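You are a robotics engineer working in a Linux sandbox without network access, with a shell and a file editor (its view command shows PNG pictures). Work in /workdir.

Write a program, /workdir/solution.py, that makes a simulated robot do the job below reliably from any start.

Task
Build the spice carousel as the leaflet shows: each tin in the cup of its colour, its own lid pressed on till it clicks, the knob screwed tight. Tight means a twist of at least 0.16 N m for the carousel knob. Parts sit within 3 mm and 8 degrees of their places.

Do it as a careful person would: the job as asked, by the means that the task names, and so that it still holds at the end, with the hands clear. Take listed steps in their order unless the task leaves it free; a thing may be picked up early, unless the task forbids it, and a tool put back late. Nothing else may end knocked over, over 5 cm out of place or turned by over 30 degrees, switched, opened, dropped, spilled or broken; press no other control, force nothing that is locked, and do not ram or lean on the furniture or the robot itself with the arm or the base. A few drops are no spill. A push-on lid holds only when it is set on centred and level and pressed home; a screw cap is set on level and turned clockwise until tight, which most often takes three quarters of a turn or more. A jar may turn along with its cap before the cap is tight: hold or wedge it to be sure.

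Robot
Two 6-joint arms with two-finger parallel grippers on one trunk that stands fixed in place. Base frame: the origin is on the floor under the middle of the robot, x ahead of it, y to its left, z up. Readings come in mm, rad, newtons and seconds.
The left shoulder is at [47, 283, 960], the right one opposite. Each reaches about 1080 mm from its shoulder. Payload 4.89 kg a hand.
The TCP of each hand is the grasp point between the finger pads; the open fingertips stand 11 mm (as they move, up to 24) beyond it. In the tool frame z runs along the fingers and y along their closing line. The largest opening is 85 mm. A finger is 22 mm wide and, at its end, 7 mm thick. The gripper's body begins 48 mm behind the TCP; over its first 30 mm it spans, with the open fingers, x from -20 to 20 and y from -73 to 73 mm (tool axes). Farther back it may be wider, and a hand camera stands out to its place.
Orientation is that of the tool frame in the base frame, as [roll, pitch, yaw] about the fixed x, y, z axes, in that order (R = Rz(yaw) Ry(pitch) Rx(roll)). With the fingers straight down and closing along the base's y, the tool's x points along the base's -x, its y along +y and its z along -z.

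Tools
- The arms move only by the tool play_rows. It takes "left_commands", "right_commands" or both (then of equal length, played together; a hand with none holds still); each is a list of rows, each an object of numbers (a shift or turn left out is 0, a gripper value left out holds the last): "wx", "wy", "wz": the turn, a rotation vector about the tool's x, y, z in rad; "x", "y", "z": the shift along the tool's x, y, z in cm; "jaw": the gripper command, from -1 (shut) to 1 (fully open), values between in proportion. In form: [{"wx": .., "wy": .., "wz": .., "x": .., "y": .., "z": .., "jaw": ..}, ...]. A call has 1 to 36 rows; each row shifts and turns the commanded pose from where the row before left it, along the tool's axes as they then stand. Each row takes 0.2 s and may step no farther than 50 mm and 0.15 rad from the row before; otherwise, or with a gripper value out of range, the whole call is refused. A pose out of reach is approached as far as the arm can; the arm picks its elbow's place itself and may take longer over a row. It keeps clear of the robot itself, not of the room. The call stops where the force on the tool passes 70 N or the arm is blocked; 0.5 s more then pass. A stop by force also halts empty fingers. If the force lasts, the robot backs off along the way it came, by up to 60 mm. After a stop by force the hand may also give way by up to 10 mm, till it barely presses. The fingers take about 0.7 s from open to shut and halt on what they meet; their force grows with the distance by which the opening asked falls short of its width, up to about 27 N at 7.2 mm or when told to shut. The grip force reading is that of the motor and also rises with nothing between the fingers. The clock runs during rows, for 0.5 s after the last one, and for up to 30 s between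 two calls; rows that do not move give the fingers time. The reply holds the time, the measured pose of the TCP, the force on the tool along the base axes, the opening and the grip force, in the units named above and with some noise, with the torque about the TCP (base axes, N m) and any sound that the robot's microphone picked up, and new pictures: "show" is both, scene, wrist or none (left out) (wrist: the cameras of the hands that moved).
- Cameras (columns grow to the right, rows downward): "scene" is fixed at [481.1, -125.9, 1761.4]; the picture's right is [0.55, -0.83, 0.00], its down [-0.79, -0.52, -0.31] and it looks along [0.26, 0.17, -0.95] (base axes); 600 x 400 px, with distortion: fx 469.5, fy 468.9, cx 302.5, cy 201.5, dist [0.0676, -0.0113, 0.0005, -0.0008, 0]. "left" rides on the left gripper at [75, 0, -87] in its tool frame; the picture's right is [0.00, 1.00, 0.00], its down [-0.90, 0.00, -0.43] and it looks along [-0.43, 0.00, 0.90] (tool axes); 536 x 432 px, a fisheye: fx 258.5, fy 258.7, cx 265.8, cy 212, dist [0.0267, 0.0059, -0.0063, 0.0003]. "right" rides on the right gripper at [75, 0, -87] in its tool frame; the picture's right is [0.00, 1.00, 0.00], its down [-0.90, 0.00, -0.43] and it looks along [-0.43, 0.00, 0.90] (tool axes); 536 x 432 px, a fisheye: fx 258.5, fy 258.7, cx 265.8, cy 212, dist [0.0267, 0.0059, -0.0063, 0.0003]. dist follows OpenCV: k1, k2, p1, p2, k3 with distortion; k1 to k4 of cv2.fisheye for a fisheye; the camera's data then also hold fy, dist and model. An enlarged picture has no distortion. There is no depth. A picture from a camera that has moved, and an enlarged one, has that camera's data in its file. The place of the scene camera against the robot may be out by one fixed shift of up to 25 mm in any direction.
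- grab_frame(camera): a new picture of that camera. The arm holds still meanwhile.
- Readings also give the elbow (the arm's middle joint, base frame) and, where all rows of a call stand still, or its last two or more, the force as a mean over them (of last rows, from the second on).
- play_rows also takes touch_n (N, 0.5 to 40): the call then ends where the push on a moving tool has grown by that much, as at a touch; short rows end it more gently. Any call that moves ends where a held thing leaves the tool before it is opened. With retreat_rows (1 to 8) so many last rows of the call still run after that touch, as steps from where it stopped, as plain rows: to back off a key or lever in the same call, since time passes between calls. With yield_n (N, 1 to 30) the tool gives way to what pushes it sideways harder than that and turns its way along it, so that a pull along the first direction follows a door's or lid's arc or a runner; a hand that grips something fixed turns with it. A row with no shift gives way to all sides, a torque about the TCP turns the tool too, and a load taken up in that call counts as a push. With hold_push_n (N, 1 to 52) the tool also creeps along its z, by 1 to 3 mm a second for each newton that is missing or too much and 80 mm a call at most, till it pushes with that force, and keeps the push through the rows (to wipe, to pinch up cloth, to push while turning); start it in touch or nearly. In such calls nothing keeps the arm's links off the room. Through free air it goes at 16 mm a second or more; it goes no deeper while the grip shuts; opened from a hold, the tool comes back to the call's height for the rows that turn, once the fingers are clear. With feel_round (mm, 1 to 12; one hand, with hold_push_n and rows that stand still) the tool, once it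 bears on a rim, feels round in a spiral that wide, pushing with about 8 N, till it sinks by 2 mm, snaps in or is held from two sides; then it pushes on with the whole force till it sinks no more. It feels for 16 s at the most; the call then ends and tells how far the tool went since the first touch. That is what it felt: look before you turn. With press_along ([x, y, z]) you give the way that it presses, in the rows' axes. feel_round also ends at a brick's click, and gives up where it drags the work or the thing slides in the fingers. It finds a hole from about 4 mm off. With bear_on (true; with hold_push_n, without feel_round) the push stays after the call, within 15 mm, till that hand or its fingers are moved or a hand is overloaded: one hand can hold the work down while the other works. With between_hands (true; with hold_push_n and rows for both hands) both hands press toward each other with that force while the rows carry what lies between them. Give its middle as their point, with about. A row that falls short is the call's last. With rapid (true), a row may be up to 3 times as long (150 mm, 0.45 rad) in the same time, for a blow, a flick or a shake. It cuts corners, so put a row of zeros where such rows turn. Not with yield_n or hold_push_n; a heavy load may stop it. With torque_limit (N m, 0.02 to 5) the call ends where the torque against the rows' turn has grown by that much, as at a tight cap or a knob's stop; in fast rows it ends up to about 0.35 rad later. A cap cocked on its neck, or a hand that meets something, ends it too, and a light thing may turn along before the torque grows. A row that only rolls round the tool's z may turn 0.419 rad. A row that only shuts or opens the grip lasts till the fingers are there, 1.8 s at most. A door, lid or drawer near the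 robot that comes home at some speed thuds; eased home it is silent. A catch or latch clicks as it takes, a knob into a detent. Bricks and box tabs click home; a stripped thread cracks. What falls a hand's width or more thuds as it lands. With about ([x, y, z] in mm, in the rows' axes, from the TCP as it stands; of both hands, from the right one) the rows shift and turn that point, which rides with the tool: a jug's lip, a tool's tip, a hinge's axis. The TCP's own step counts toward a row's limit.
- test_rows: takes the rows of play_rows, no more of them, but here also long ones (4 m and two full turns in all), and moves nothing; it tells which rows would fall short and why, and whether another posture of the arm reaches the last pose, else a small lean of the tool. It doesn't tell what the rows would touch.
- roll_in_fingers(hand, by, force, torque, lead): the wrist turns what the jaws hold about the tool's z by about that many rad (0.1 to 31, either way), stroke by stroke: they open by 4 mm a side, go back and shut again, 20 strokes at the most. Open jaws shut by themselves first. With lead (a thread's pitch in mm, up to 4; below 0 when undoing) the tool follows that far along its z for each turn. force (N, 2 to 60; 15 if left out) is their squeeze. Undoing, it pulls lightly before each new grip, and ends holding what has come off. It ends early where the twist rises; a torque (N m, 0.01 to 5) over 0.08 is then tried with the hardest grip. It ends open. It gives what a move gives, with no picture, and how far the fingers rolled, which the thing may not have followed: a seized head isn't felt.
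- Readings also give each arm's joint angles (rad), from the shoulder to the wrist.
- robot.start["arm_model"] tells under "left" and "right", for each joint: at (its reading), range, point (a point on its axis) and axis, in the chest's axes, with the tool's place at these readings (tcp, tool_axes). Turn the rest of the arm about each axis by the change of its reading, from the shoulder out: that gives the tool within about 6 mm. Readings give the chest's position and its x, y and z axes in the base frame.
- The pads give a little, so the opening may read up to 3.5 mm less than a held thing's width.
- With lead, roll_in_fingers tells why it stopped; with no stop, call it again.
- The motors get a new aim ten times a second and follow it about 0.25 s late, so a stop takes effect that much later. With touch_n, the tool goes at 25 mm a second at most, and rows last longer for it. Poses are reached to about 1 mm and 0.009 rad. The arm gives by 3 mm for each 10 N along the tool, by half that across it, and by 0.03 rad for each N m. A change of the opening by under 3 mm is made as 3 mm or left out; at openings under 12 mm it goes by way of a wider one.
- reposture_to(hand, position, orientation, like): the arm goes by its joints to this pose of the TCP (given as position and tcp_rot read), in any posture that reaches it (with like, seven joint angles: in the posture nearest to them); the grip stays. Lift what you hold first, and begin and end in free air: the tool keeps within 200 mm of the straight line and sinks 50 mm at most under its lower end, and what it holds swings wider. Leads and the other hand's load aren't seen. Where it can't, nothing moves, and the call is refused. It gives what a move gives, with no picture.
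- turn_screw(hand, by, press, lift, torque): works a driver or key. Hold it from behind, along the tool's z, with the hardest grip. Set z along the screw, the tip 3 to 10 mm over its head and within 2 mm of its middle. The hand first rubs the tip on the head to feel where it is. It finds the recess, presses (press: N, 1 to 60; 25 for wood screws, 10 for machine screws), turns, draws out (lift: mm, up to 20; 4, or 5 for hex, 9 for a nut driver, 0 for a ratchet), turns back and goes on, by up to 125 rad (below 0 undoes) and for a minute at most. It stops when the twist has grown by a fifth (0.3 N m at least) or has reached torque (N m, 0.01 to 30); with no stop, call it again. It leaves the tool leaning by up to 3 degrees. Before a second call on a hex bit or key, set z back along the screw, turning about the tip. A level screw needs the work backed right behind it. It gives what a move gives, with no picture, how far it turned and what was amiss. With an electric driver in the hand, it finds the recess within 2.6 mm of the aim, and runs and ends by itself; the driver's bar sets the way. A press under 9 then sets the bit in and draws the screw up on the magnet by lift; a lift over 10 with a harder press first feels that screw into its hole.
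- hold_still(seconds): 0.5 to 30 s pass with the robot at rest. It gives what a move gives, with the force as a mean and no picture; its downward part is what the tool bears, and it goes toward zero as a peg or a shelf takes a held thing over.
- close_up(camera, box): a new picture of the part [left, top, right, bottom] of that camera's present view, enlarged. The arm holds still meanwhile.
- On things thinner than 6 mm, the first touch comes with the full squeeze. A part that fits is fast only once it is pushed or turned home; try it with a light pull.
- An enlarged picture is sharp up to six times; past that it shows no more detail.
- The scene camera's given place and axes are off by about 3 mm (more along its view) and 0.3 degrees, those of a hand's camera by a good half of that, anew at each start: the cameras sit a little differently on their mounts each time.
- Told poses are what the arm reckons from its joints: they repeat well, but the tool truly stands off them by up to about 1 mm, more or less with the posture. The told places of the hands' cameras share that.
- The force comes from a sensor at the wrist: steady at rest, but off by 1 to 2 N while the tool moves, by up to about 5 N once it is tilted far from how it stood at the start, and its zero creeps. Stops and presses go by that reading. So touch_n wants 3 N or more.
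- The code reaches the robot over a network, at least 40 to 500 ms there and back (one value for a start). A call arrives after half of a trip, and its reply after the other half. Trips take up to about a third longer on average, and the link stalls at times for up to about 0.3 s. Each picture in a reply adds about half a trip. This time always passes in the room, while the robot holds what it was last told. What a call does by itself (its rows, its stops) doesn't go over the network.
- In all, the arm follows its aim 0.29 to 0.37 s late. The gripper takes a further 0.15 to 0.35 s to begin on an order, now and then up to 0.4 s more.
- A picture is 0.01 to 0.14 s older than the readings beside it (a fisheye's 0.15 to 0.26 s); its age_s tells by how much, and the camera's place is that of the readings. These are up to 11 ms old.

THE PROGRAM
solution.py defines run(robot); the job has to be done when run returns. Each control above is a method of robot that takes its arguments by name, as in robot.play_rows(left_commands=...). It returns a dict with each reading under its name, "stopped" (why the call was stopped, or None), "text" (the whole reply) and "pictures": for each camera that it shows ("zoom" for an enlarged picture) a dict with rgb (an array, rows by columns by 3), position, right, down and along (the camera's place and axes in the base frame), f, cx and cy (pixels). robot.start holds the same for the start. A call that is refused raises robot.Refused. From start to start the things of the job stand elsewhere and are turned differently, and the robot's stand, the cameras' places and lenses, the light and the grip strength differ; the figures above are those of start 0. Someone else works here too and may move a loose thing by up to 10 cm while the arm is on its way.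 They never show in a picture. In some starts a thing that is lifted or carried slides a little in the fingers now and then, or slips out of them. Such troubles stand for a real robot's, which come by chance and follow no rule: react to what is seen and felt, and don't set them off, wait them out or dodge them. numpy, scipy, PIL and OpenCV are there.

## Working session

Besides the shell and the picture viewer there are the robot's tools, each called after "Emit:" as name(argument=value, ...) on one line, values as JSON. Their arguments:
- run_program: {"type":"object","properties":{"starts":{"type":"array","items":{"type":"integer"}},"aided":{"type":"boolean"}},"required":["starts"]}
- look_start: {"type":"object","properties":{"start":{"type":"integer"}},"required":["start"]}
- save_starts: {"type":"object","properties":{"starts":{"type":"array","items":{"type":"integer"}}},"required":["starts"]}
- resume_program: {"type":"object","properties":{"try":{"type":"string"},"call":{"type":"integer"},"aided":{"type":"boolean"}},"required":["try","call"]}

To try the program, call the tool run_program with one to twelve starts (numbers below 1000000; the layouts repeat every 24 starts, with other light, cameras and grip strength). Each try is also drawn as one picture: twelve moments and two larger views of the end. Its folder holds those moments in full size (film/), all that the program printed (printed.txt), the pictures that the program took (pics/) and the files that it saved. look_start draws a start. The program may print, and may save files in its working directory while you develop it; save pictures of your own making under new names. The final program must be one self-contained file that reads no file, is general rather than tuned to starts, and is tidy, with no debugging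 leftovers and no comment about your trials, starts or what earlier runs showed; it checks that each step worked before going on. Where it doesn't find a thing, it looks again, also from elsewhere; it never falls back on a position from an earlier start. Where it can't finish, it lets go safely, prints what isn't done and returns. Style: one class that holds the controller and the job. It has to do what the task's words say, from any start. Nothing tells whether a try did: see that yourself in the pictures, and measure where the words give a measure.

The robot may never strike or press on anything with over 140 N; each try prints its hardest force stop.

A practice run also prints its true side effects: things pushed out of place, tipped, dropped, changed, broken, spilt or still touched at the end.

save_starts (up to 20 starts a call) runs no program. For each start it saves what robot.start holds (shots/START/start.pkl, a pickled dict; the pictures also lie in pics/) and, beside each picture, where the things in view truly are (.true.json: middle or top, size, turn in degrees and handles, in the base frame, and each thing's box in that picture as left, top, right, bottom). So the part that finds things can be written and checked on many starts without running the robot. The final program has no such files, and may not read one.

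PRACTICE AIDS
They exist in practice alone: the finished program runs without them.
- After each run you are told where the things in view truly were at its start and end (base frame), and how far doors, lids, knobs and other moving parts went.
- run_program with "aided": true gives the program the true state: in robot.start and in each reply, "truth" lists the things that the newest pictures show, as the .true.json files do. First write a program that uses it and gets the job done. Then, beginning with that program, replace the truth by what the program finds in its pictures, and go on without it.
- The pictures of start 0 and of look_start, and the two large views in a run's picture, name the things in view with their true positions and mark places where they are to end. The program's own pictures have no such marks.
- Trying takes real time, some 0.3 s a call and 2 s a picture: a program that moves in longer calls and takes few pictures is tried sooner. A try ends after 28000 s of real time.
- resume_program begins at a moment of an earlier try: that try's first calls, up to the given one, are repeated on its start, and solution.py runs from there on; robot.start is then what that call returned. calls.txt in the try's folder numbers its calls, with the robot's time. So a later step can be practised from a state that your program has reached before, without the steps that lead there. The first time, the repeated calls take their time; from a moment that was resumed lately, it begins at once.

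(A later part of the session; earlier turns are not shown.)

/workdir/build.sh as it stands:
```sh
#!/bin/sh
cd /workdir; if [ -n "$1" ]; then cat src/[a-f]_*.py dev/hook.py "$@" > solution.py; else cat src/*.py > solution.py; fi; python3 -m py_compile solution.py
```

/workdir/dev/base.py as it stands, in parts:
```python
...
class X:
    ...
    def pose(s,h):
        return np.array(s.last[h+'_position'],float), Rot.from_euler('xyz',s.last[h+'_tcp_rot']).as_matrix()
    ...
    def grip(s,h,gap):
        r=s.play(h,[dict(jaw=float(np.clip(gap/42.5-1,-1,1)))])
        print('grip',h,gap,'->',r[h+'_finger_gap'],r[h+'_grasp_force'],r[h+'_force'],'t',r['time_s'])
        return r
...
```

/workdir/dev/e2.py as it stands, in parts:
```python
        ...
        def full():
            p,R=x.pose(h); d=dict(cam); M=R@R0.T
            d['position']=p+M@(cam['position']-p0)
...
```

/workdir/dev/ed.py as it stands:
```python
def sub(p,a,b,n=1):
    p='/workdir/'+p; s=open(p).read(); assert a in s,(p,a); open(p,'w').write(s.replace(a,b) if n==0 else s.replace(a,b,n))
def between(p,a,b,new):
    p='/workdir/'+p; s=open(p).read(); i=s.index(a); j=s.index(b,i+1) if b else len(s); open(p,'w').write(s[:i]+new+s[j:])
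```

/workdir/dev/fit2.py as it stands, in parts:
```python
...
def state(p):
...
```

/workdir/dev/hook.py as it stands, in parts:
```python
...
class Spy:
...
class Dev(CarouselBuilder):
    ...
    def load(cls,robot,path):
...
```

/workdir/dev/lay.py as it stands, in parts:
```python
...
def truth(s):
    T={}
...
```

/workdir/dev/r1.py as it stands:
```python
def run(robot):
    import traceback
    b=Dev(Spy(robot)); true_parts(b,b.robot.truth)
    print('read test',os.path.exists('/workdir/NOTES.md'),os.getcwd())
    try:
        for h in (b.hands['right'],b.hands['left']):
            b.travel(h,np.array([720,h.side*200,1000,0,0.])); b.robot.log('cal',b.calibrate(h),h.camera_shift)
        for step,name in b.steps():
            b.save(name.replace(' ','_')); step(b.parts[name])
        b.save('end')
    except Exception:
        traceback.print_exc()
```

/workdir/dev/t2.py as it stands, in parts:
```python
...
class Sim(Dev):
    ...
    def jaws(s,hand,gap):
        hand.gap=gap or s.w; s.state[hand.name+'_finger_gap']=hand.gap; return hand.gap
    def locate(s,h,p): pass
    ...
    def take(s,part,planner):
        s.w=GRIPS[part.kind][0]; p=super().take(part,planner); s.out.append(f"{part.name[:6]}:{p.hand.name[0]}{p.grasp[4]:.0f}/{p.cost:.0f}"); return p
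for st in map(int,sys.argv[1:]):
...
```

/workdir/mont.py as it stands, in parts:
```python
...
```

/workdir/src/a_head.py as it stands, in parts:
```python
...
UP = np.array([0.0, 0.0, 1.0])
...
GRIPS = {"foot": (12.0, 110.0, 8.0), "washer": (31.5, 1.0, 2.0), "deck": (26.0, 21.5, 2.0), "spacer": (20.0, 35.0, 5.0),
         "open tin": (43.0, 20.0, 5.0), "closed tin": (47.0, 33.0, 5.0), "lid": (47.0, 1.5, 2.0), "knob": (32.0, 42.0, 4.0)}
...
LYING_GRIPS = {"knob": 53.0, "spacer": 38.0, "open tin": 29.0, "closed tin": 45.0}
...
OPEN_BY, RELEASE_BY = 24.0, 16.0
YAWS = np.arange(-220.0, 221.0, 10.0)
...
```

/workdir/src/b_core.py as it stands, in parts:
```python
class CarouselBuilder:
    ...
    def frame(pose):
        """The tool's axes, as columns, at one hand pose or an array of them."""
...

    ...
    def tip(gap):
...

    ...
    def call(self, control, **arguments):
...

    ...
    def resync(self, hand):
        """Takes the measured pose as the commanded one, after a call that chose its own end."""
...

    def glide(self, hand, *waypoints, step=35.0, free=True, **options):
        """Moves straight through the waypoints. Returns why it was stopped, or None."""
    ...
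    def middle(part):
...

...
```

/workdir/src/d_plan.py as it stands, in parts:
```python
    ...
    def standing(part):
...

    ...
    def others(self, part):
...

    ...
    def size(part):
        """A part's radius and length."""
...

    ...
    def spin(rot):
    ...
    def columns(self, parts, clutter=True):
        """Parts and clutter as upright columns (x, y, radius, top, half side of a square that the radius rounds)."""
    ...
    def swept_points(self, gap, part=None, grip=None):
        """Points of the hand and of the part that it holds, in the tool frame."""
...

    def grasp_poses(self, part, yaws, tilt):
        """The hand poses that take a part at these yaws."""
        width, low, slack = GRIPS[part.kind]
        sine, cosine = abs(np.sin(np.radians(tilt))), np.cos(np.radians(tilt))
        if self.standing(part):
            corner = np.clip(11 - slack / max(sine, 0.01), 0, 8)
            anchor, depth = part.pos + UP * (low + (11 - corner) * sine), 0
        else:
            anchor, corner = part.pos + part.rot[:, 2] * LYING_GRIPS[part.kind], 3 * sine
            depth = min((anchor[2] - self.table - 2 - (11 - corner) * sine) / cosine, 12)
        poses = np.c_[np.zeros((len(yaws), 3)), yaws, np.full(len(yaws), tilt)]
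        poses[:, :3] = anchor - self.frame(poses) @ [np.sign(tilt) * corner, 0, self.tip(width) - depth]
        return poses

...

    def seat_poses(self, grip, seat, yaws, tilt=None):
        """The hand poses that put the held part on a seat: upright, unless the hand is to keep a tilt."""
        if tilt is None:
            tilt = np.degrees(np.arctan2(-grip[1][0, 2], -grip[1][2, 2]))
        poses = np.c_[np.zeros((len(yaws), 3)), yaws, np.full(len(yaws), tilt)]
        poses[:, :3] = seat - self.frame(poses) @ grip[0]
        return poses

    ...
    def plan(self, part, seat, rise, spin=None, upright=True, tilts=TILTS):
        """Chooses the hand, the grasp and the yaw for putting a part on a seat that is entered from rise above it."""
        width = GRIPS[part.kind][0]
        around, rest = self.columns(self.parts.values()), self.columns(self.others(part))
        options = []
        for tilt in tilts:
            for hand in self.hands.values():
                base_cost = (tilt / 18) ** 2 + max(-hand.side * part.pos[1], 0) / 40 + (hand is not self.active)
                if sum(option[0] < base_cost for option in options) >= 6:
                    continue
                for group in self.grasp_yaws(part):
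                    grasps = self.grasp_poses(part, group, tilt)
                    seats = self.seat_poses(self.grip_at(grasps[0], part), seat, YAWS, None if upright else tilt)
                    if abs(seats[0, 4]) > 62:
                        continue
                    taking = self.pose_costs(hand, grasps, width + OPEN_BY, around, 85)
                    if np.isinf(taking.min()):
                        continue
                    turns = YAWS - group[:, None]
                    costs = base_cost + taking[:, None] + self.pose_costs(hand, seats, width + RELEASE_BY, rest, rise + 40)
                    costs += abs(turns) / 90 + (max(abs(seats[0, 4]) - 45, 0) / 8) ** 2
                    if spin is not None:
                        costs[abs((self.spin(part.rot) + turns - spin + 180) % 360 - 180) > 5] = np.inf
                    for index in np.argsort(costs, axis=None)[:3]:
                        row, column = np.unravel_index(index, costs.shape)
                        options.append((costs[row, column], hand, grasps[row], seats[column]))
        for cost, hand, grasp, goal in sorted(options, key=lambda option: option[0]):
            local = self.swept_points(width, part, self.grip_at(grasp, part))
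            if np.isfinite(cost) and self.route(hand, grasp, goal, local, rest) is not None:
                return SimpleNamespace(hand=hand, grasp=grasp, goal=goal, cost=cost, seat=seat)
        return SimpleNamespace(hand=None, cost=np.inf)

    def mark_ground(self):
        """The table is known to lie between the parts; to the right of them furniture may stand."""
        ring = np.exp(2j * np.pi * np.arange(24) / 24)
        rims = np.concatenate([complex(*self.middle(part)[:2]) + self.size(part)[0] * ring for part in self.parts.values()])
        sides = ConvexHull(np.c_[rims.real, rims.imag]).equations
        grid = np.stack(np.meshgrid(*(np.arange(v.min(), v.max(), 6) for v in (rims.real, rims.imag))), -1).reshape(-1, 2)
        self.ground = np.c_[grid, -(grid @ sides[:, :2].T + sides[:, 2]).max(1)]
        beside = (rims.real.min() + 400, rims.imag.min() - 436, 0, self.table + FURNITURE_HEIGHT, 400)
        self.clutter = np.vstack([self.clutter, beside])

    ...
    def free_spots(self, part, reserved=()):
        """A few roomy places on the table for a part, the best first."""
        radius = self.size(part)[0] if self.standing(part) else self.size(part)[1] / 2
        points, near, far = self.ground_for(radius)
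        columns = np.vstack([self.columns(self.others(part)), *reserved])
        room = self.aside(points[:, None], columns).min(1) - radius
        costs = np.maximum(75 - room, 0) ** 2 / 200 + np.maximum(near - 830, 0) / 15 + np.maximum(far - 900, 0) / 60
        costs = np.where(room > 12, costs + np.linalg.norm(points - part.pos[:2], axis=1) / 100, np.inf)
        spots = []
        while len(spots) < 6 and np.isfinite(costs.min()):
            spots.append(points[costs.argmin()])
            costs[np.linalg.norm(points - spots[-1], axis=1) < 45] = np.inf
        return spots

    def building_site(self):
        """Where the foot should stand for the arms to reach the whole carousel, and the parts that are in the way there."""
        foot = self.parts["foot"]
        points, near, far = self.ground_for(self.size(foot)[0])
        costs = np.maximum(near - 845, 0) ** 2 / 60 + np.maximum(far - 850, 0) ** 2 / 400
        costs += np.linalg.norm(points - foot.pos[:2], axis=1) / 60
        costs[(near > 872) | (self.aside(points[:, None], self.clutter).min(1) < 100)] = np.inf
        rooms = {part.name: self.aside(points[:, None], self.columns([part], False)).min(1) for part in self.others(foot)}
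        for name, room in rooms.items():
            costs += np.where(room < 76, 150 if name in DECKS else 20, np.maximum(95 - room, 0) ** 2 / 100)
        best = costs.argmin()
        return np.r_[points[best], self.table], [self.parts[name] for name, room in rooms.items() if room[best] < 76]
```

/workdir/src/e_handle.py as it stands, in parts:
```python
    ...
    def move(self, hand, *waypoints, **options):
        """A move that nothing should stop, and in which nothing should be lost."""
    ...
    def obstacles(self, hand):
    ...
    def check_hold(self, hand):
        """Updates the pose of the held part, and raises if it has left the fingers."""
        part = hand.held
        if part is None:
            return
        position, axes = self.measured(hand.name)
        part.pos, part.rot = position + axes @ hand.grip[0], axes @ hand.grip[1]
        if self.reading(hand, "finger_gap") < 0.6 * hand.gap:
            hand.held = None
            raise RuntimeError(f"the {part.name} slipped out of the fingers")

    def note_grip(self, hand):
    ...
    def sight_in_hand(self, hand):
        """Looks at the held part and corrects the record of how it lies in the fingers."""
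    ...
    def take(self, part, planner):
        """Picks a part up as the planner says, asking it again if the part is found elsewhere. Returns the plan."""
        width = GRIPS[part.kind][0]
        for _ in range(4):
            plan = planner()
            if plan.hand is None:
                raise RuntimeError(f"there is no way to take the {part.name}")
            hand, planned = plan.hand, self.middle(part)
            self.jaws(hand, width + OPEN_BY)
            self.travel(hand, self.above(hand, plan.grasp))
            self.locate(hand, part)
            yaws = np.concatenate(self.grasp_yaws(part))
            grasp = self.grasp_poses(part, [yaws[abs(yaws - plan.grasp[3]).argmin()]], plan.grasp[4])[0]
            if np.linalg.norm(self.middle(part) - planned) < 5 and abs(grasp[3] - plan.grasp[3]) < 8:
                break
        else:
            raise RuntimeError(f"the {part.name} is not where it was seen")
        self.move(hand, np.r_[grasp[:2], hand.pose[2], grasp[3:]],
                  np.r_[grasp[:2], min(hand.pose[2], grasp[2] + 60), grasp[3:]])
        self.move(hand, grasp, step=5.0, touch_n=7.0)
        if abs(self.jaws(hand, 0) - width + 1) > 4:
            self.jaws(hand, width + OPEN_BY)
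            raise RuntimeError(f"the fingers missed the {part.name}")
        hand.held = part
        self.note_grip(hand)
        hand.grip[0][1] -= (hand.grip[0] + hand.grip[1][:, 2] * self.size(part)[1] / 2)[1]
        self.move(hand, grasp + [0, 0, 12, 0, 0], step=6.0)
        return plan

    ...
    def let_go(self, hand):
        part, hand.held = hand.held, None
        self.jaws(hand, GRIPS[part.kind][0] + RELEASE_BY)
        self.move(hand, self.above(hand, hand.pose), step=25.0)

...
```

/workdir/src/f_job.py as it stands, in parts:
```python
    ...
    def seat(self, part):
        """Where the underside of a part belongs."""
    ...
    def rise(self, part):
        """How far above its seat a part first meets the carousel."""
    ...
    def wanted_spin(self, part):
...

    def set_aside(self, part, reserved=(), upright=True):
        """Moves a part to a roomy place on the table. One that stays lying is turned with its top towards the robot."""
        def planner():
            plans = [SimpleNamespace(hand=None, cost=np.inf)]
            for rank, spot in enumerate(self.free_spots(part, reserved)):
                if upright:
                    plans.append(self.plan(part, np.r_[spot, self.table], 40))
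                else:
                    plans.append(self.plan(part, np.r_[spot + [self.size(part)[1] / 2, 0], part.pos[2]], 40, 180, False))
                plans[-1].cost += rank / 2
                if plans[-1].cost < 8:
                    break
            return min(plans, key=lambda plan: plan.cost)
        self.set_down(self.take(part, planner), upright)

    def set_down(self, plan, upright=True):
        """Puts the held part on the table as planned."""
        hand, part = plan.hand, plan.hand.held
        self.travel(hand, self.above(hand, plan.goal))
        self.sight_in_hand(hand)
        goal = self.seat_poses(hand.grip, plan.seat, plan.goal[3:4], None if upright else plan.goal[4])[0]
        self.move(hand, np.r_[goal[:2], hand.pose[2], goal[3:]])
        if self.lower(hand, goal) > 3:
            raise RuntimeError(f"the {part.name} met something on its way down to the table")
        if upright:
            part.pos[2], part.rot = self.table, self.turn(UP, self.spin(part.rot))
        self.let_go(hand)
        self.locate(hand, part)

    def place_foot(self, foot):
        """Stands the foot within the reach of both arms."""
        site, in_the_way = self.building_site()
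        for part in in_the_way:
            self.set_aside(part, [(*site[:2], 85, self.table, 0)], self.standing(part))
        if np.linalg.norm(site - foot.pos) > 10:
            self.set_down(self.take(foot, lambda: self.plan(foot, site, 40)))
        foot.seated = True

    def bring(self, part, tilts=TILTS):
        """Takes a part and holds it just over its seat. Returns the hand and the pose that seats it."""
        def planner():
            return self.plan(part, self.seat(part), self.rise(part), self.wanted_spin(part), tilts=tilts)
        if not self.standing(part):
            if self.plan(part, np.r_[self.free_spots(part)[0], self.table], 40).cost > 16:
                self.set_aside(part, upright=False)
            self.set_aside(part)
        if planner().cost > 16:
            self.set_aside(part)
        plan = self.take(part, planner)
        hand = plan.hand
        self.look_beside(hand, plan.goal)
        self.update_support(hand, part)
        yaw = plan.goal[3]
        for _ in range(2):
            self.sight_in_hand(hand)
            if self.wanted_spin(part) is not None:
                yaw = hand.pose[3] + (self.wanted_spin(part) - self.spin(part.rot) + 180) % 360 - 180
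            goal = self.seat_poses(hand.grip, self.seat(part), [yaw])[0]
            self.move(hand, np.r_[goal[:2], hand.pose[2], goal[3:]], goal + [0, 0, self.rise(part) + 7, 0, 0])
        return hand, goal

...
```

View /workdir/pics/m.png

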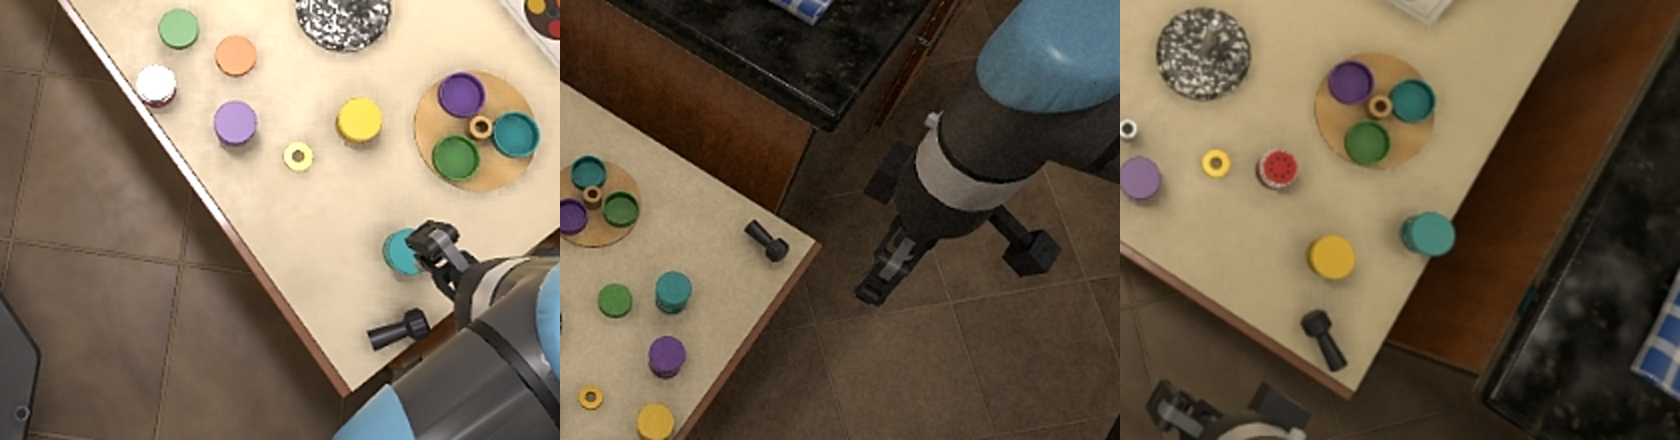

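```bash
cd /workdir && python3 - <<'E'
import sys; sys.path.insert(0,'/workdir/dev')
from ed import *
P='src/d_plan.py'
between(P,'    def grasp_poses(','    def seat_poses(','''    def endwise(self, part, yaw):
        return not self.standing(part) and abs(np.sin(np.radians(yaw - self.spin(part.rot)))) > 0.7

    def width(self, part, yaw):
        return self.size(part)[1] if self.endwise(part, yaw) else GRIPS[part.kind][0]

    def grasp_poses(self, part, yaws, tilt):
        """The hand poses that take a part at a group of yaws."""
        _, low, slack = GRIPS[part.kind]
        sine, cosine = abs(np.sin(np.radians(tilt))), np.cos(np.radians(tilt))
        if self.standing(part):
            corner = np.clip(11 - slack / max(sine, 0.01), 0, 8)
            anchor, depth = part.pos + UP * (low + (11 - corner) * sine), 0
        else:
            anchor = self.middle(part) if self.endwise(part, yaws[0]) else part.pos + part.rot[:, 2] * LYING_GRIPS[part.kind]
            corner = 3 * sine
            depth = min((anchor[2] - self.table - 2 - (11 - corner) * sine) / cosine, 12)
        poses = np.c_[np.zeros((len(yaws), 3)), yaws, np.full(len(yaws), tilt)]
        poses[:, :3] = anchor - self.frame(poses) @ [np.sign(tilt) * corner, 0, self.tip(self.width(part, yaws[0])) - depth]
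        return poses

    def grasp_yaws(self, part, upright=False):
        """Groups of yaws for taking a part; within a group the part lies alike in the hand."""
        if self.standing(part):
            return [YAWS]
        return [self.spin(part.rot) + turn + np.array([-360.0, 0, 360]) for turn in ((0, 180) if upright else (0, 180, 90, -90))]

''')
sub(P,'''        width = GRIPS[part.kind][0]
        around, rest = self.columns(self.parts.values()), self.columns(self.others(part))
''','''        around, rest = self.columns(self.others(part) + [part]), self.columns(self.others(part))
''')
sub(P,'''                for group in self.grasp_yaws(part):
                    grasps = self.grasp_poses(part, group, tilt)
''','''                for group in self.grasp_yaws(part, upright):
                    width, grasps = self.width(part, group[0]), self.grasp_poses(part, group, tilt)
''')
sub(P,'width + OPEN_BY, around','min(width + OPEN_BY, 85), around')
sub(P,'self.swept_points(width, part, self.grip_at','self.swept_points(self.width(part, grasp[3]), part, self.grip_at')
sub(P,'''        rims = np.concatenate([complex(*self.middle(part)[:2]) + self.size(part)[0] * ring for part in self.parts.values()])
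''','''        rims = np.concatenate([x + 1j * y + radius * ring for x, y, radius, _, _ in self.columns(self.parts.values(), False)])
''')
sub(P,'rims.imag.min() - 436','rims.imag.min() - 440')
sub(P,'len(spots) < 6','len(spots) < 8'); sub(P,'spots[-1], axis=1) < 45','spots[-1], axis=1) < 70')
sub(P,'np.maximum(near - 845, 0) ** 2 / 60 + np.maximum(far - 850, 0) ** 2 / 400','np.maximum(near - 832, 0) ** 2 / 60 + np.maximum(far - 840, 0) ** 2 / 300')
sub(P,'''    def building_site(''','''    def plan_aside(self, part, onward=None, reserved=(), upright=True):
        """Plans moving a part to a roomy place; onward(part) plans what follows from there.

        A part that stays lying is turned with its top towards the robot.
        """
        best = SimpleNamespace(hand=None, cost=np.inf)
        for rank, spot in enumerate(self.free_spots(part, reserved)):
            if upright:
                plan = self.plan(part, np.r_[spot, self.table], 40)
            else:
                plan = self.plan(part, np.r_[spot + [self.size(part)[1] / 2, 0], part.pos[2]], 40, 180, False)
            plan.cost += rank / 2
            if onward and plan.cost < best.cost:
                plan.cost += onward(SimpleNamespace(**{**vars(part), "pos": plan.seat, "rot": np.eye(3)})).cost
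            best = min(best, plan, key=lambda option: option.cost)
            if best.cost < 8 + 2 * rank:
                break
        return best

    def building_site(''')
H='src/e_handle.py'
sub(H,'''        width = GRIPS[part.kind][0]
        for _ in range(4):''','''        for _ in range(4):''')
sub(H,"hand, planned = plan.hand, self.middle(part)","hand, planned, width = plan.hand, self.middle(part), self.width(part, plan.grasp[3])")
sub(H,'''        part, hand.held = hand.held, None
        self.jaws(hand, GRIPS[part.kind][0] + RELEASE_BY)''','''        hand.held = None
        self.jaws(hand, hand.gap + RELEASE_BY)''')
J='src/f_job.py'
between(J,'    def set_aside(','    def set_down(','''    def set_aside(self, part, onward=None, reserved=(), upright=True):
        self.set_down(self.take(part, lambda: self.plan_aside(part, onward, reserved, upright)), upright)

''')
sub(J,'self.set_aside(part, [(*site[:2], 85, self.table, 0)], self.standing(part))','self.set_aside(part, None, [(*site[:2], 85, self.table, 0)], self.standing(part))')
between(J,'        def planner():\n            return self.plan(part, self.seat','        hand = plan.hand\n        self.look','''        def planner(posed=part):
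            return self.plan(posed, self.seat(part), self.rise(part), self.wanted_spin(part), tilts=tilts)
        if not self.standing(part):
            if self.plan_aside(part).cost > 16:
                self.set_aside(part, upright=False)
            self.set_aside(part, planner)
        elif planner().cost > 14 and self.plan_aside(part, planner).cost < planner().cost:
            self.set_aside(part, planner)
        plan = self.take(part, planner)
''')
sub('dev/t2.py','s.w=GRIPS[part.kind][0]; ','')
sub('dev/t2.py','hand.gap=gap or s.w;','hand.gap=min(gap,85) or hand.gap-OPEN_BY;')
E
./build.sh dev/r1.py; python3 dev/t2.py 0 1 2 3 4 5 6 7 8 9 10 11
```

```text
0 [772.  33.] foot:l8/1 washer:l40/9 herb d:r40/7 purple:r0/2 green :l8/1 teal t:l0/0 green :l0/0 spacer:r16/3 spice :l0/1 red ti:l0/0 orange:l0/0 yellow:r8/2 red li:l0/1 orange:l0/0 knob:r-30/7 knob:r0/1 6
1 [794.  19.] foot:l16/2 washer:r40/8 herb d:r40/6 purple:r0/1 green :l0/1 teal t:r0/2 green :l0/1 spacer:r16/3 spice :l8/6 red ti:l8/1 orange:l0/0 yellow:r0/2 red li:l0/1 orange:l0/0 knob:r-24/10 knob:r0/3 6
2 [796. 108.] foot:l8/1 washer:l40/6 herb d:r35/7 purple:l8/2 green :l8/1 teal t:r24/5 teal t:l0/1 green :l0/1 spacer:r16/3 spice :l8/2 red ti:l8/1 orange:l0/0 yellow:r8/1 red li:l0/1 orange:l24/2 knob:r-30/4 knob:r35/9 knob:l0/2 7
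3 [784. 132.] foot:l16/2 washer:r0/7 washer:r40/5 herb d:r40/6 purple:l0/1 green :l8/1 teal t:l16/10 green :l0/1 spacer:r16/3 spice :l0/1 red ti:l8/1 orange:l0/0 yellow:r8/1 red li:l0/1 orange:l16/2 knob:r0/2 knob:r30/10 knob:l0/3 10
4 [806.  36.] foot:r8/1 washer:r35/11 herb d:r35/6 purple:l0/2 green :l8/0 teal t:r16/4 green :r0/1 spacer:r16/2 spice :l0/1 red ti:r0/1 orange:l8/1 yellow:r8/1 red li:l16/2 orange:l8/0 knob:r-30/11 knob:l0/6 6
5 [776. -76.] purple:r0/1 foot:r24/2 washer:l40/7 herb d:r35/7 purple:r0/3 green :l8/2 teal t:r8/2 green :l0/2 spacer:r16/4 spice :l16/5 red ti:r16/2 orange:l8/2 yellow:r8/3 red li:l0/1 orange:l8/0 knob:r-30/6 knob:r0/0 5
6 [798. -39.] foot:r16/2 washer:r40/5 herb d:r40/6 purple:l8/1 green :l8/0 teal t:r0/1 green :l0/2 spacer:r16/4 spice :l24/4 red ti:l8/0 orange:l8/1 yellow:r8/2 red li:l8/1 orange:l8/1 knob:r-24/7 knob:r0/0 4
7 [822. -36.] foot:r16/2 washer:r40/5 herb d:r35/6 purple:r0/1 green :l8/1 teal t:r0/1 green :l0/1 spacer:l16/2 spice :l8/0 red ti:l16/1 orange:l16/1 yellow:r16/3 red li:l16/2 orange:l16/2 knob:r0/11 knob:r35/7 knob:r0/3 6
8 [786. -44.] foot:r16/2 washer:r40/5 herb d:r40/6 purple:r0/0 green :l8/1 teal t:r0/4 green :r0/2 spacer:r16/2 spice :l8/2 red ti:l8/0 orange:l8/0 yellow:r0/1 red li:l8/1 orange:l8/0 knob:r-30/7 knob:r0/0 5
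9 [778.  56.] foot:l8/1 washer:l40/5 herb d:r40/7 purple:r8/2 green :l8/1 teal t:r-16/5 green :l0/1 spacer:r16/3 spice :l0/1 red ti:l0/0 orange:l0/0 yellow:l8/1 red li:l0/0 orange:l0/0 knob:r30/9 knob:l0/4 6
10 [782.  65.] foot:l8/1 washer:r40/7 herb d:r35/6 purple:r8/2 green :l8/2 teal t:r0/1 green :l8/2 spacer:r16/3 spice :l0/3 red ti:l0/0 orange:l8/0 yellow:r16/2 red li:l0/1 orange:l0/0 knob:r-30/10 knob:l0/4 6
11 [788. -63.] green :r0/1 foot:r16/1 washer:l35/11 herb d:r40/7 purple:r0/0 green :l8/2 teal t:r0/1 green :r0/0 spacer:l16/3 spice :l8/0 red ti:l8/0 orange:l16/1 yellow:l0/0 red li:l8/1 orange:l16/1 knob:r40/7 knob:r0/0 6
```

Emit:
run_program(starts=[0,8], aided=true)

```text
start 0: the program ran to its end; ended at 86 s after 36 calls; force stops 0; side effects: carousel foot is still touched; picture: runs/013_start0/film.png
truly, at the start (base frame, mm): carousel foot middle [836.0, 12.0, 816.0], turned -63.0 degrees; thrust washer middle [767.0, -80.0, 744.0], turned 124.0 degrees; spacer tube middle [587.0, -71.0, 765.0], turned -125.0 degrees; herb deck middle [864.0, -204.0, 755.0], turned -139.0 degrees; thyme tin middle [782.0, 363.0, 764.0], turned -147.0 degrees; sage tin middle [625.0, 6.0, 766.0], turned -45.0 degrees; basil tin middle [681.0, -73.0, 766.0], turned -126.0 degrees; spice deck middle [867.0, 238.0, 755.0], turned -70.0 degrees; chili tin middle [721.0, 154.0, 764.0], turned 87.0 degrees; annatto tin middle [676.0, 403.0, 764.0], turned 84.0 degrees; mustard tin middle [696.0, -203.0, 766.0], turned 144.0 degrees; green tin lid middle [645.0, 126.0, 746.0], turned -141.0 degrees; red tin lid middle [654.0, 289.0, 746.0], turned -61.0 degrees; orange tin lid middle [585.0, 172.0, 746.0], turned -133.0 degrees; carousel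 knob middle [628.0, -140.0, 754.0], turned -107.0 degrees; thumb nut middle [665.0, 490.0, 751.0], turned -91.0 degrees
truly, at the end (base frame, mm): carousel foot middle [769.0, 32.0, 816.0], turned -63.0 degrees; thrust washer middle [770.0, 31.0, 762.0], turned 146.0 degrees; spacer tube middle [587.0, -71.0, 765.0], turned -125.0 degrees; herb deck middle [864.0, -204.0, 755.0], turned -139.0 degrees; thyme tin middle [782.0, 363.0, 764.0], turned -147.0 degrees; sage tin middle [625.0, 6.0, 766.0], turned -45.0 degrees; basil tin middle [681.0, -73.0, 766.0], turned -126.0 degrees; spice deck middle [867.0, 238.0, 755.0], turned -70.0 degrees; chili tin middle [721.0, 154.0, 764.0], turned 87.0 degrees; annatto tin middle [676.0, 403.0, 764.0], turned 84.0 degrees; mustard tin middle [696.0, -203.0, 766.0], turned 144.0 degrees; green tin lid middle [645.0, 126.0, 746.0], turned -141.0 degrees; red tin lid middle [654.0, 289.0, 746.0], turned -61.0 degrees; orange tin lid middle [585.0, 172.0, 746.0], turned -133.0 degrees; carousel knob middle [628.0, -140.0, 754.0], turned -107.0 degrees; leaflet middle [1081.0, 18.0, 873.0], turned -91.0 degrees
read test True /workdir/runs/013_start0
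Traceback (most recent call last):
  File "solution.py", line 1011, in run
    b.save(name.replace(' ','_')); step(b.parts[name])
                                   ~~~~^^^^^^^^^^^^^^^
  File "solution.py", line 905, in fit_on
    self.feel_in(hand)
    ~~~~~~~~~~~~^^^^^^
  File "solution.py", line 796, in feel_in
    self.check_hold(hand)
    ~~~~~~~~~~~~~~~^^^^^^
  File "solution.py", line 711, in check_hold
    raise RuntimeError(f"the {part.name} slipped out of the fingers")
RuntimeError: the washer slipped out of the fingers

start 8: the program ran to its end; ended at 88 s after 47 calls; force stops 0; side effects: none; picture: runs/013_start8/film.png
truly, at the start (base frame, mm): carousel foot middle [868.0, -13.0, 816.0], turned -91.0 degrees; thrust washer middle [653.0, -53.0, 744.0], turned 124.0 degrees; spacer tube middle [694.0, -91.0, 765.0], turned 88.0 degrees; herb deck middle [895.0, -219.0, 755.0], turned -76.0 degrees; thyme tin middle [726.0, 158.0, 764.0], turned -149.0 degrees; sage tin middle [737.0, -326.0, 766.0], turned -120.0 degrees; basil tin middle [721.0, -180.0, 766.0], turned 3.0 degrees; spice deck middle [889.0, 217.0, 755.0], turned -82.0 degrees; chili tin middle [791.0, 114.0, 764.0], turned -170.0 degrees; annatto tin middle [733.0, 294.0, 764.0], turned -169.0 degrees; mustard tin middle [676.0, -282.0, 766.0], turned 118.0 degrees; green tin lid middle [735.0, 55.0, 746.0], turned -137.0 degrees; red tin lid middle [654.0, 132.0, 746.0], turned -123.0 degrees; orange tin lid middle [643.0, 248.0, 746.0], turned -169.0 degrees; carousel knob middle [633.0, -205.0, 754.0], turned 140.0 degrees; thumb nut middle [700.0, 454.0, 751.0], turned -91.0 degrees
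truly, at the end (base frame, mm): carousel foot middle [786.0, -44.0, 816.0], turned -91.0 degrees; thrust washer middle [786.0, -44.0, 762.0], turned 124.0 degrees; spacer tube middle [694.0, -91.0, 765.0], turned 88.0 degrees; herb deck middle [769.0, -156.0, 789.0], turned -47.0 degrees; thyme tin middle [726.0, 158.0, 764.0], turned -149.0 degrees; sage tin middle [737.0, -326.0, 766.0], turned -120.0 degrees; basil tin middle [716.0, -184.0, 766.0], turned 5.0 degrees; spice deck middle [889.0, 217.0, 755.0], turned -82.0 degrees; chili tin middle [791.0, 114.0, 764.0], turned -170.0 degrees; annatto tin middle [733.0, 294.0, 764.0], turned -169.0 degrees; mustard tin middle [676.0, -282.0, 766.0], turned 118.0 degrees; green tin lid middle [735.0, 55.0, 746.0], turned -137.0 degrees; red tin lid middle [654.0, 132.0, 746.0], turned -123.0 degrees; orange tin lid middle [643.0, 248.0, 746.0], turned -169.0 degrees; carousel knob middle [633.0, -205.0, 754.0], turned 140.0 degrees; thumb nut middle [700.0, 454.0, 751.0], turned -91.0 degrees
read test True /workdir/runs/013_start8
Traceback (most recent call last):
  File "solution.py", line 1011, in run
    b.save(name.replace(' ','_')); step(b.parts[name])
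                                   ~~~~^^^^^^^^^^^^^^^
  File "solution.py", line 901, in fit_on
    hand, goal = self.bring(part)
                 ~~~~~~~~~~^^^^^^
  File "solution.py", line 888, in bring
    self.look_beside(hand, plan.goal)
    ~~~~~~~~~~~~~~~~^^^^^^^^^^^^^^^^^
  File "solution.py", line 808, in look_beside
    self.travel(hand, poses[self.posture(hand, poses)[0].argmax()])
    ~~~~~~~~~~~^^^^^^^^^^^^^^^^^^^^^^^^^^^^^^^^^^^^^^^^^^^^^^^^^^^^
  File "solution.py", line 685, in travel
    self.move(hand, *route, goal, step=45.0)
    ~~~~~~~~~^^^^^^^^^^^^^^^^^^^^^^^^^^^^^^^
  File "solution.py", line 690, in move
    self.check_hold(hand)
    ~~~~~~~~~~~~~~~^^^^^^
  File "solution.py", line 711, in check_hold
    raise RuntimeError(f"the {part.name} slipped out of the fingers")
RuntimeError: the herb deck slipped out of the fingers
```

```bash
cd /workdir && sed -n '/ck washer/,$p' runs/013_start0/log.txt | cut -c1-260; echo; sed -n '/ck washer/,$p' runs/013_start8/log.txt | tail -22| cut -c1-260; python3 mont.py pics/m.png 5 320 $(ls runs/013_start0/f0*.jpg | tail -5) $(ls runs/013_start8/f0*.jpg | tail -5)
```

```text
== ck washer call 20
  plan washer ('left', [771, -72, 766, -120, 40], [772, 42, 784, -90, 40], 9.9) 0.6
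  plan washer ('left', [771, -72, 766, -120, 40], [772, 42, 784, -90, 40], 9.9) 0.6
  #21 39.6 play l n=1  p=[768.7, 35.5, 935.7] F=[-0.1, 0.1, 0.0] T=[-0.01, -0.02, -0.04] gap=55.6  | 
  #22 43.7 play l n=16  p=[771.4, -72.3, 865.8] F=[0.5, 0.4, 0.9] T=[0.06, 0.03, 0.0] gap=55.6  | 
  fit 23 washer d=[ 0.6  2.3 -0.5] rot=[0. 0. 0.] sc=0.97 n=109 mid=[767.6 -77.7 744. ] true=[767.0, -80.0, 744.0] tilt=0
  #24 45.9 play l n=5  p=[772.1, -69.8, 825.7] F=[0.7, 0.6, 1.1] T=[0.06, 0.04, 0.0] gap=55.6  | 
  #25 49.3 play l n=13 {'touch_n': 7.0} p=[772.4, -70.0, 765.9] F=[1.0, 0.3, 1.1] T=[0.09, 0.06, -0.05] gap=55.6  | 
  #26 51.3 play l n=1  p=[772.5, -69.7, 766.7] F=[1.2, 0.3, 3.3] T=[0.05, 0.09, -0.04] gap=31.3  | 
  #27 52.7 play l n=3  p=[772.0, -69.6, 777.9] F=[0.7, 0.4, -0.3] T=[0.02, 0.06, -0.03] gap=30.4  | 
  #28 55.7 play l n=10  p=[724.0, 41.4, 936.9] F=[1.1, 0.4, 0.8] T=[0.14, 0.11, -0.09] gap=30.4  | 
  fit 29 foot d=[-0.2  1.2 -0.6] rot=[0. 0. 0.] sc=0.51 n=396 mid=[772.   34.  815.4] true=[773.0, 32.0, 816.0] tilt=0
  fit 30 washer (held) d=[-0.4 -3.8 -2.6] rot=[-0.9  0.  -0. ] sc=0.28 n=91 mid=[723.6  28.4 912.1] true=[724.0, 29.0, 913.0] tilt=7
  #31 58.3 play l n=5  p=[772.0, 43.6, 925.5] F=[1.2, 0.7, 0.7] T=[0.09, 0.13, -0.09] gap=30.4  | 
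  fit 32 washer (held) d=[-0.2 -6.  -3. ] rot=[-1.6 -0.  -0. ] sc=0.34 n=90 mid=[771.9  28.4 900.3] true=[772.0, 31.0, 902.0] tilt=7
  #33 59.7 play l n=1  p=[772.0, 43.6, 925.6] F=[1.2, 0.4, 1.0] T=[0.15, 0.13, -0.09] gap=30.4  | 
  #34 66.3 play l n=29 {'touch_n': 7.0} p=[772.3, 44.6, 788.5] F=[1.5, 0.6, 0.6] T=[0.15, 0.1, -0.08] gap=30.4  | 
  #35 68.0 play l n=6 {'touch_n': 5.0} p=[772.4, 44.7, 788.0] F=[1.3, 0.2, 2.0] T=[0.19, 0.1, -0.06] gap=30.4 stopped in row 4 (left hand): TOUCH | 
  #36 85.5 play l n=3 {'hold_push_n': 5.0, 'feel_round': 3.0, 'press_along': [0.6465093113803378, -0.0027408514259685823, 0.7629011718643393]} p=[769.6, 49.4, 792.3] F=[4.3, 3.3, 4.8] T=[0.15, 0.01, -0.09] gap=12.0  | the left tool went since the first touch: 

  #29 56.6 play r n=11  p=[786.0, -93.2, 936.1] F=[-0.1, 0.1, -0.1] T=[-0.1, 0.01, 0.01] gap=31.7  | 
  fit 30 foot d=[ 0.5  0.2 -0.4] rot=[0. 0. 0.] sc=0.61 n=396 mid=[787.1 -43.7 815.6] true=[786.0, -44.0, 816.0] tilt=0
  fit 31 washer (held) d=[ 0.8  0.6 -0. ] rot=[ 0.  -0.1 -0. ] sc=0.89 n=89 mid=[795.3 -91.  914.7] true=[794.0, -91.0, 915.0] tilt=0
  #32 58.7 play r n=5  p=[777.7, -45.9, 925.6] F=[-0.2, 0.6, 1.1] T=[-0.16, 0.12, 0.02] gap=31.7  | 
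  fit 33 washer (held) d=[-1.  -0.2  0.1] rot=[-0.   0.4  0. ] sc=0.88 n=89 mid=[786.1 -43.9 904.3] true=[786.0, -44.0, 904.0] tilt=0
  #34 60.4 play r n=4  p=[778.7, -45.5, 925.2] F=[-0.3, 0.0, 0.5] T=[-0.1, 0.06, 0.06] gap=31.7  | 
  #35 66.9 play r n=29 {'touch_n': 7.0} p=[777.6, -45.8, 787.7] F=[-0.1, 0.3, 0.1] T=[-0.11, 0.05, 0.04] gap=31.7  | 
  #36 68.8 play r n=6 {'touch_n': 5.0} p=[777.7, -45.7, 784.2] F=[-0.2, -0.2, 4.4] T=[-0.09, 0.06, 0.04] gap=31.7  | 
  #37 70.5 play r n=1  p=[777.6, -45.7, 784.1] F=[1.1, 0.2, 0.7] T=[-0.11, 0.17, 0.07] gap=47.7  | 
  #38 72.8 play r n=8  p=[777.3, -45.5, 933.7] F=[-0.3, 1.4, 0.7] T=[-0.26, 0.04, -0.09] gap=47.7  | 
  fit 39 washer d=[-0.8 -0.1  0.3] rot=[0. 0. 0.] sc=0.88 n=86 mid=[786.3 -43.8 762.8] true=[786.0, -44.0, 762.0] tilt=0
== ck herb_deck call 39
  plan herb deck ('right', [887, -214, 787, -30, 40], [778, -40, 814, -20, 40], 5.6) 0.2
  plan herb deck ('right', [887, -214, 787, -30, 40], [778, -40, 814, -20, 40], 5.6) 0.2
  #40 75.0 play r n=1  p=[777.3, -45.4, 933.7] F=[-0.2, 1.2, 0.5] T=[-0.22, 0.03, -0.05] gap=50.9  | 
  #41 77.7 play r n=10  p=[885.6, -214.8, 833.6] F=[-0.1, -0.3, -0.8] T=[-0.07, -0.1, 0.05] gap=50.9  | 
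  fit 42 herb deck d=[ 0.3  0.9 -0.6] rot=[0.  0.  0.1] sc=0.88 n=901 mid=[ 895.3 -218.1  754.4] true=[895.0, -219.0, 755.0] tilt=0
  #43 79.1 play r n=2  p=[886.4, -213.3, 832.8] F=[0.5, -0.1, -0.5] T=[-0.08, -0.01, 0.02] gap=50.9  | 
  #44 82.0 play r n=11 {'touch_n': 7.0} p=[887.0, -213.5, 787.1] F=[0.2, 0.3, 0.3] T=[-0.08, 0.02, 0.0] gap=50.9  | 
  #45 83.5 play r n=1  p=[886.9, -213.5, 787.1] F=[-0.1, 0.6, 0.8] T=[-0.17, 0.04, 0.01] gap=25.3  | 
  #46 84.8 play r n=3  p=[886.7, -213.5, 799.0] F=[-0.1, 0.1, -1.6] T=[-0.11, -0.09, 0.01] gap=25.3  | 
  #47 87.5 play r n=10  p=[743.4, -135.4, 957.6] F=[0.5, -0.2, 0.1] T=[-0.05, 0.05, 0.02] gap=0.0 stopped in row 10 (right hand): the held thing left the tool | 
```

View /workdir/pics/m.png

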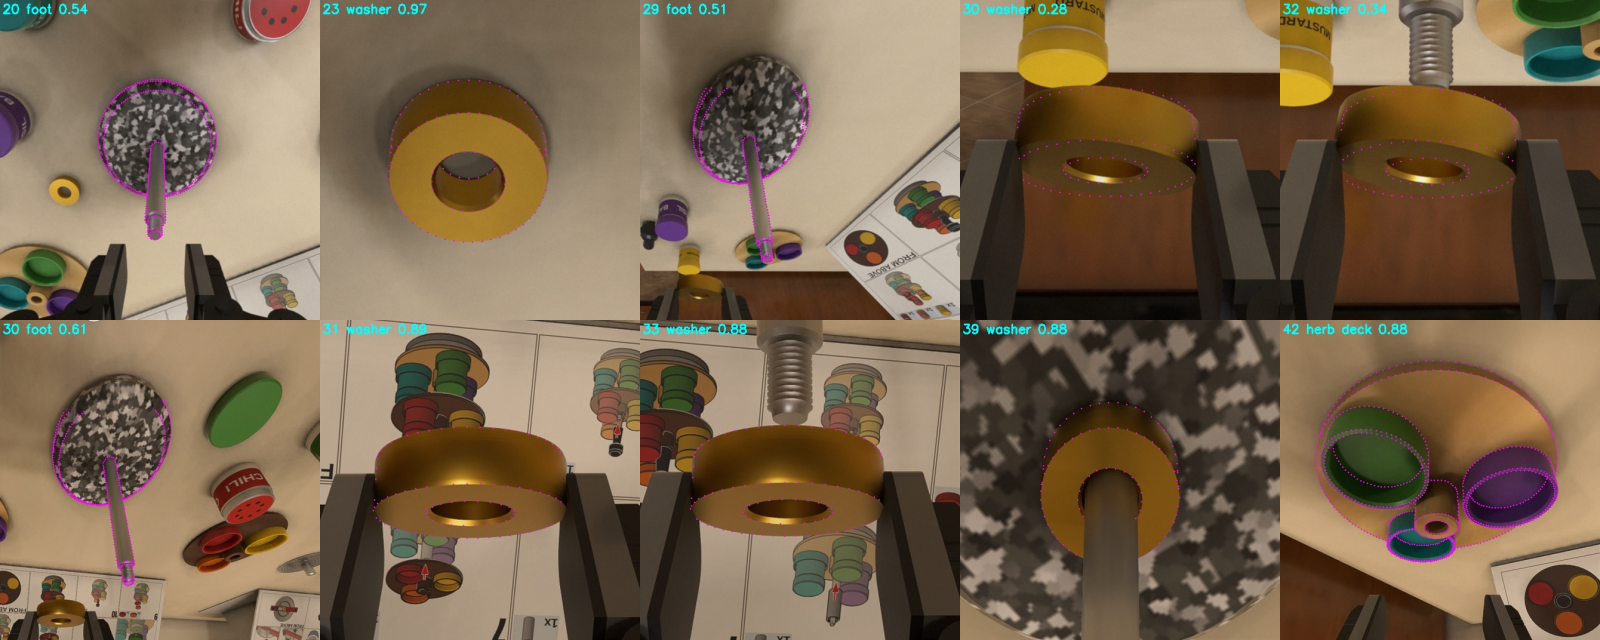

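```bash
cd /workdir && cat > dev/x1.py <<'E'
def run(robot):
    b=Dev.load(Spy(robot),'/workdir/runs/013_start8/ck_herb_deck.pkl'); b.state.update(robot.start); h=b.hands['right']; h.pose[3]=-30; b.resync(h)
    p=b.parts['herb deck']; p.pos=np.array([895.3,-218.1,752]); h.held=p; h.gap=25.3; b.note_grip(h)
    def look(tag):
        b.check_hold(h); g=h.grip[0].copy(); q=b.sight_in_hand(h); t=b.robot.truth['herb deck']
        print(tag,b.state['time_s'],'gap',b.state['right_finger_gap'],b.state['right_grasp_force'],'grip',h.grip[0].round(1),'tilt',np.degrees(np.arctan2(-h.grip[1][0,2],-h.grip[1][2,2])).round(1),round(q.score,2),'true',t['centre'],t['tilt'])
    try:
        look('lifted'); b.call('hold_still',seconds=4); look('still')
        c=h.pose.copy()
        for i in range(3):
            b.glide(h,c+[0,0,20,0,0],c+[15,10,20,0,0],c,step=10); look('slow')
        for i in range(3):
            b.glide(h,c+[0,0,90,0,0],c,step=45); look('fast')
    except RuntimeError as e: print(e,b.state['time_s'])
E
./build.sh dev/x1.py
```

```text
(no output)
```

Emit:
resume_program(try="013_start8", call=46, aided=true)

```text
start 8: the program ran to its end; ended at 105 s after 15 calls; force stops 0; side effects: carousel herb deck is still touched; picture: runs/014_start8/film.png
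truly, at the start (base frame, mm): carousel foot middle [868.0, -13.0, 816.0], turned -91.0 degrees; thrust washer middle [653.0, -53.0, 744.0], turned 124.0 degrees; spacer tube middle [694.0, -91.0, 765.0], turned 88.0 degrees; herb deck middle [895.0, -219.0, 755.0], turned -76.0 degrees; thyme tin middle [726.0, 158.0, 764.0], turned -149.0 degrees; sage tin middle [737.0, -326.0, 766.0], turned -120.0 degrees; basil tin middle [721.0, -180.0, 766.0], turned 3.0 degrees; spice deck middle [889.0, 217.0, 755.0], turned -82.0 degrees; chili tin middle [791.0, 114.0, 764.0], turned -170.0 degrees; annatto tin middle [733.0, 294.0, 764.0], turned -169.0 degrees; mustard tin middle [676.0, -282.0, 766.0], turned 118.0 degrees; green tin lid middle [735.0, 55.0, 746.0], turned -137.0 degrees; red tin lid middle [654.0, 132.0, 746.0], turned -123.0 degrees; orange tin lid middle [643.0, 248.0, 746.0], turned -169.0 degrees; carousel knob middle [633.0, -205.0, 754.0], turned 140.0 degrees; thumb nut middle [700.0, 454.0, 751.0], turned -91.0 degrees
truly, at the end (base frame, mm): carousel foot middle [786.0, -44.0, 816.0], turned -91.0 degrees; thrust washer middle [786.0, -44.0, 762.0], turned 124.0 degrees; spacer tube middle [694.0, -91.0, 765.0], turned 88.0 degrees; herb deck middle [895.0, -218.0, 766.0], turned -76.0 degrees; thyme tin middle [726.0, 158.0, 764.0], turned -149.0 degrees; sage tin middle [737.0, -326.0, 766.0], turned -120.0 degrees; basil tin middle [721.0, -180.0, 766.0], turned 3.0 degrees; spice deck middle [889.0, 217.0, 755.0], turned -82.0 degrees; chili tin middle [791.0, 114.0, 764.0], turned -170.0 degrees; annatto tin middle [733.0, 294.0, 764.0], turned -169.0 degrees; mustard tin middle [676.0, -282.0, 766.0], turned 118.0 degrees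; green tin lid middle [735.0, 55.0, 746.0], turned -137.0 degrees; red tin lid middle [654.0, 132.0, 746.0], turned -123.0 degrees; orange tin lid middle [643.0, 248.0, 746.0], turned -169.0 degrees; carousel knob middle [633.0, -205.0, 754.0], turned 140.0 degrees; leaflet middle [1117.0, -17.0, 873.0], turned -91.0 degrees
lifted 84.8 gap 25.3 38.4 grip [23.   0.6 42.8] tilt 40.0 0.77 true [895.0, -218.0, 767.0] 0
still 89.6 gap 25.3 38.4 grip [23.   0.7 42.6] tilt 40.0 0.77 true [895.0, -218.0, 767.0] 0
slow 92.6 gap 25.3 38.9 grip [23.1  0.9 42.9] tilt 40.0 0.77 true [895.0, -218.0, 767.0] 0
slow 95.5 gap 25.3 38.8 grip [23.3  0.8 42.7] tilt 40.0 0.78 true [895.0, -219.0, 767.0] 0
slow 98.4 gap 25.3 39.4 grip [23.2  0.8 42.6] tilt 40.0 0.78 true [895.0, -219.0, 767.0] 0
fast 100.6 gap 25.3 39.4 grip [23.3  0.8 42.3] tilt 40.1 0.76 true [895.0, -218.0, 767.0] 0
fast 102.7 gap 25.3 38.5 grip [23.2  0.8 42.4] tilt 40.0 0.77 true [895.0, -218.0, 767.0] 0
fast 104.9 gap 25.3 39.3 grip [23.2  0.8 42.6] tilt 40.0 0.77 true [895.0, -218.0, 766.0] 0
```

```bash
cd /workdir && python3 - <<'E'
s=open('dev/x1.py').read()
i=s.index("        look('lifted')"); j=s.index("    except RuntimeError")
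s=s[:i]+'''        goal=np.array([743,-135,957,-20,40.])
        route=b.route(h,h.pose,goal,b.swept_points(h.gap,p,h.grip),b.obstacles(h)); print(route.round(0).tolist())
        for w in route[[0,2,4,-1]]:
            b.move(h,w,step=45); look('way')
        for i in range(2):
            b.move(h,*route[::-1],step=45); look('back'); b.move(h,*route,step=45); look('again')
'''+s[j:]
open('dev/x1.py','w').write(s)
E
./build.sh dev/x1.py
```

```text
(no output)
```

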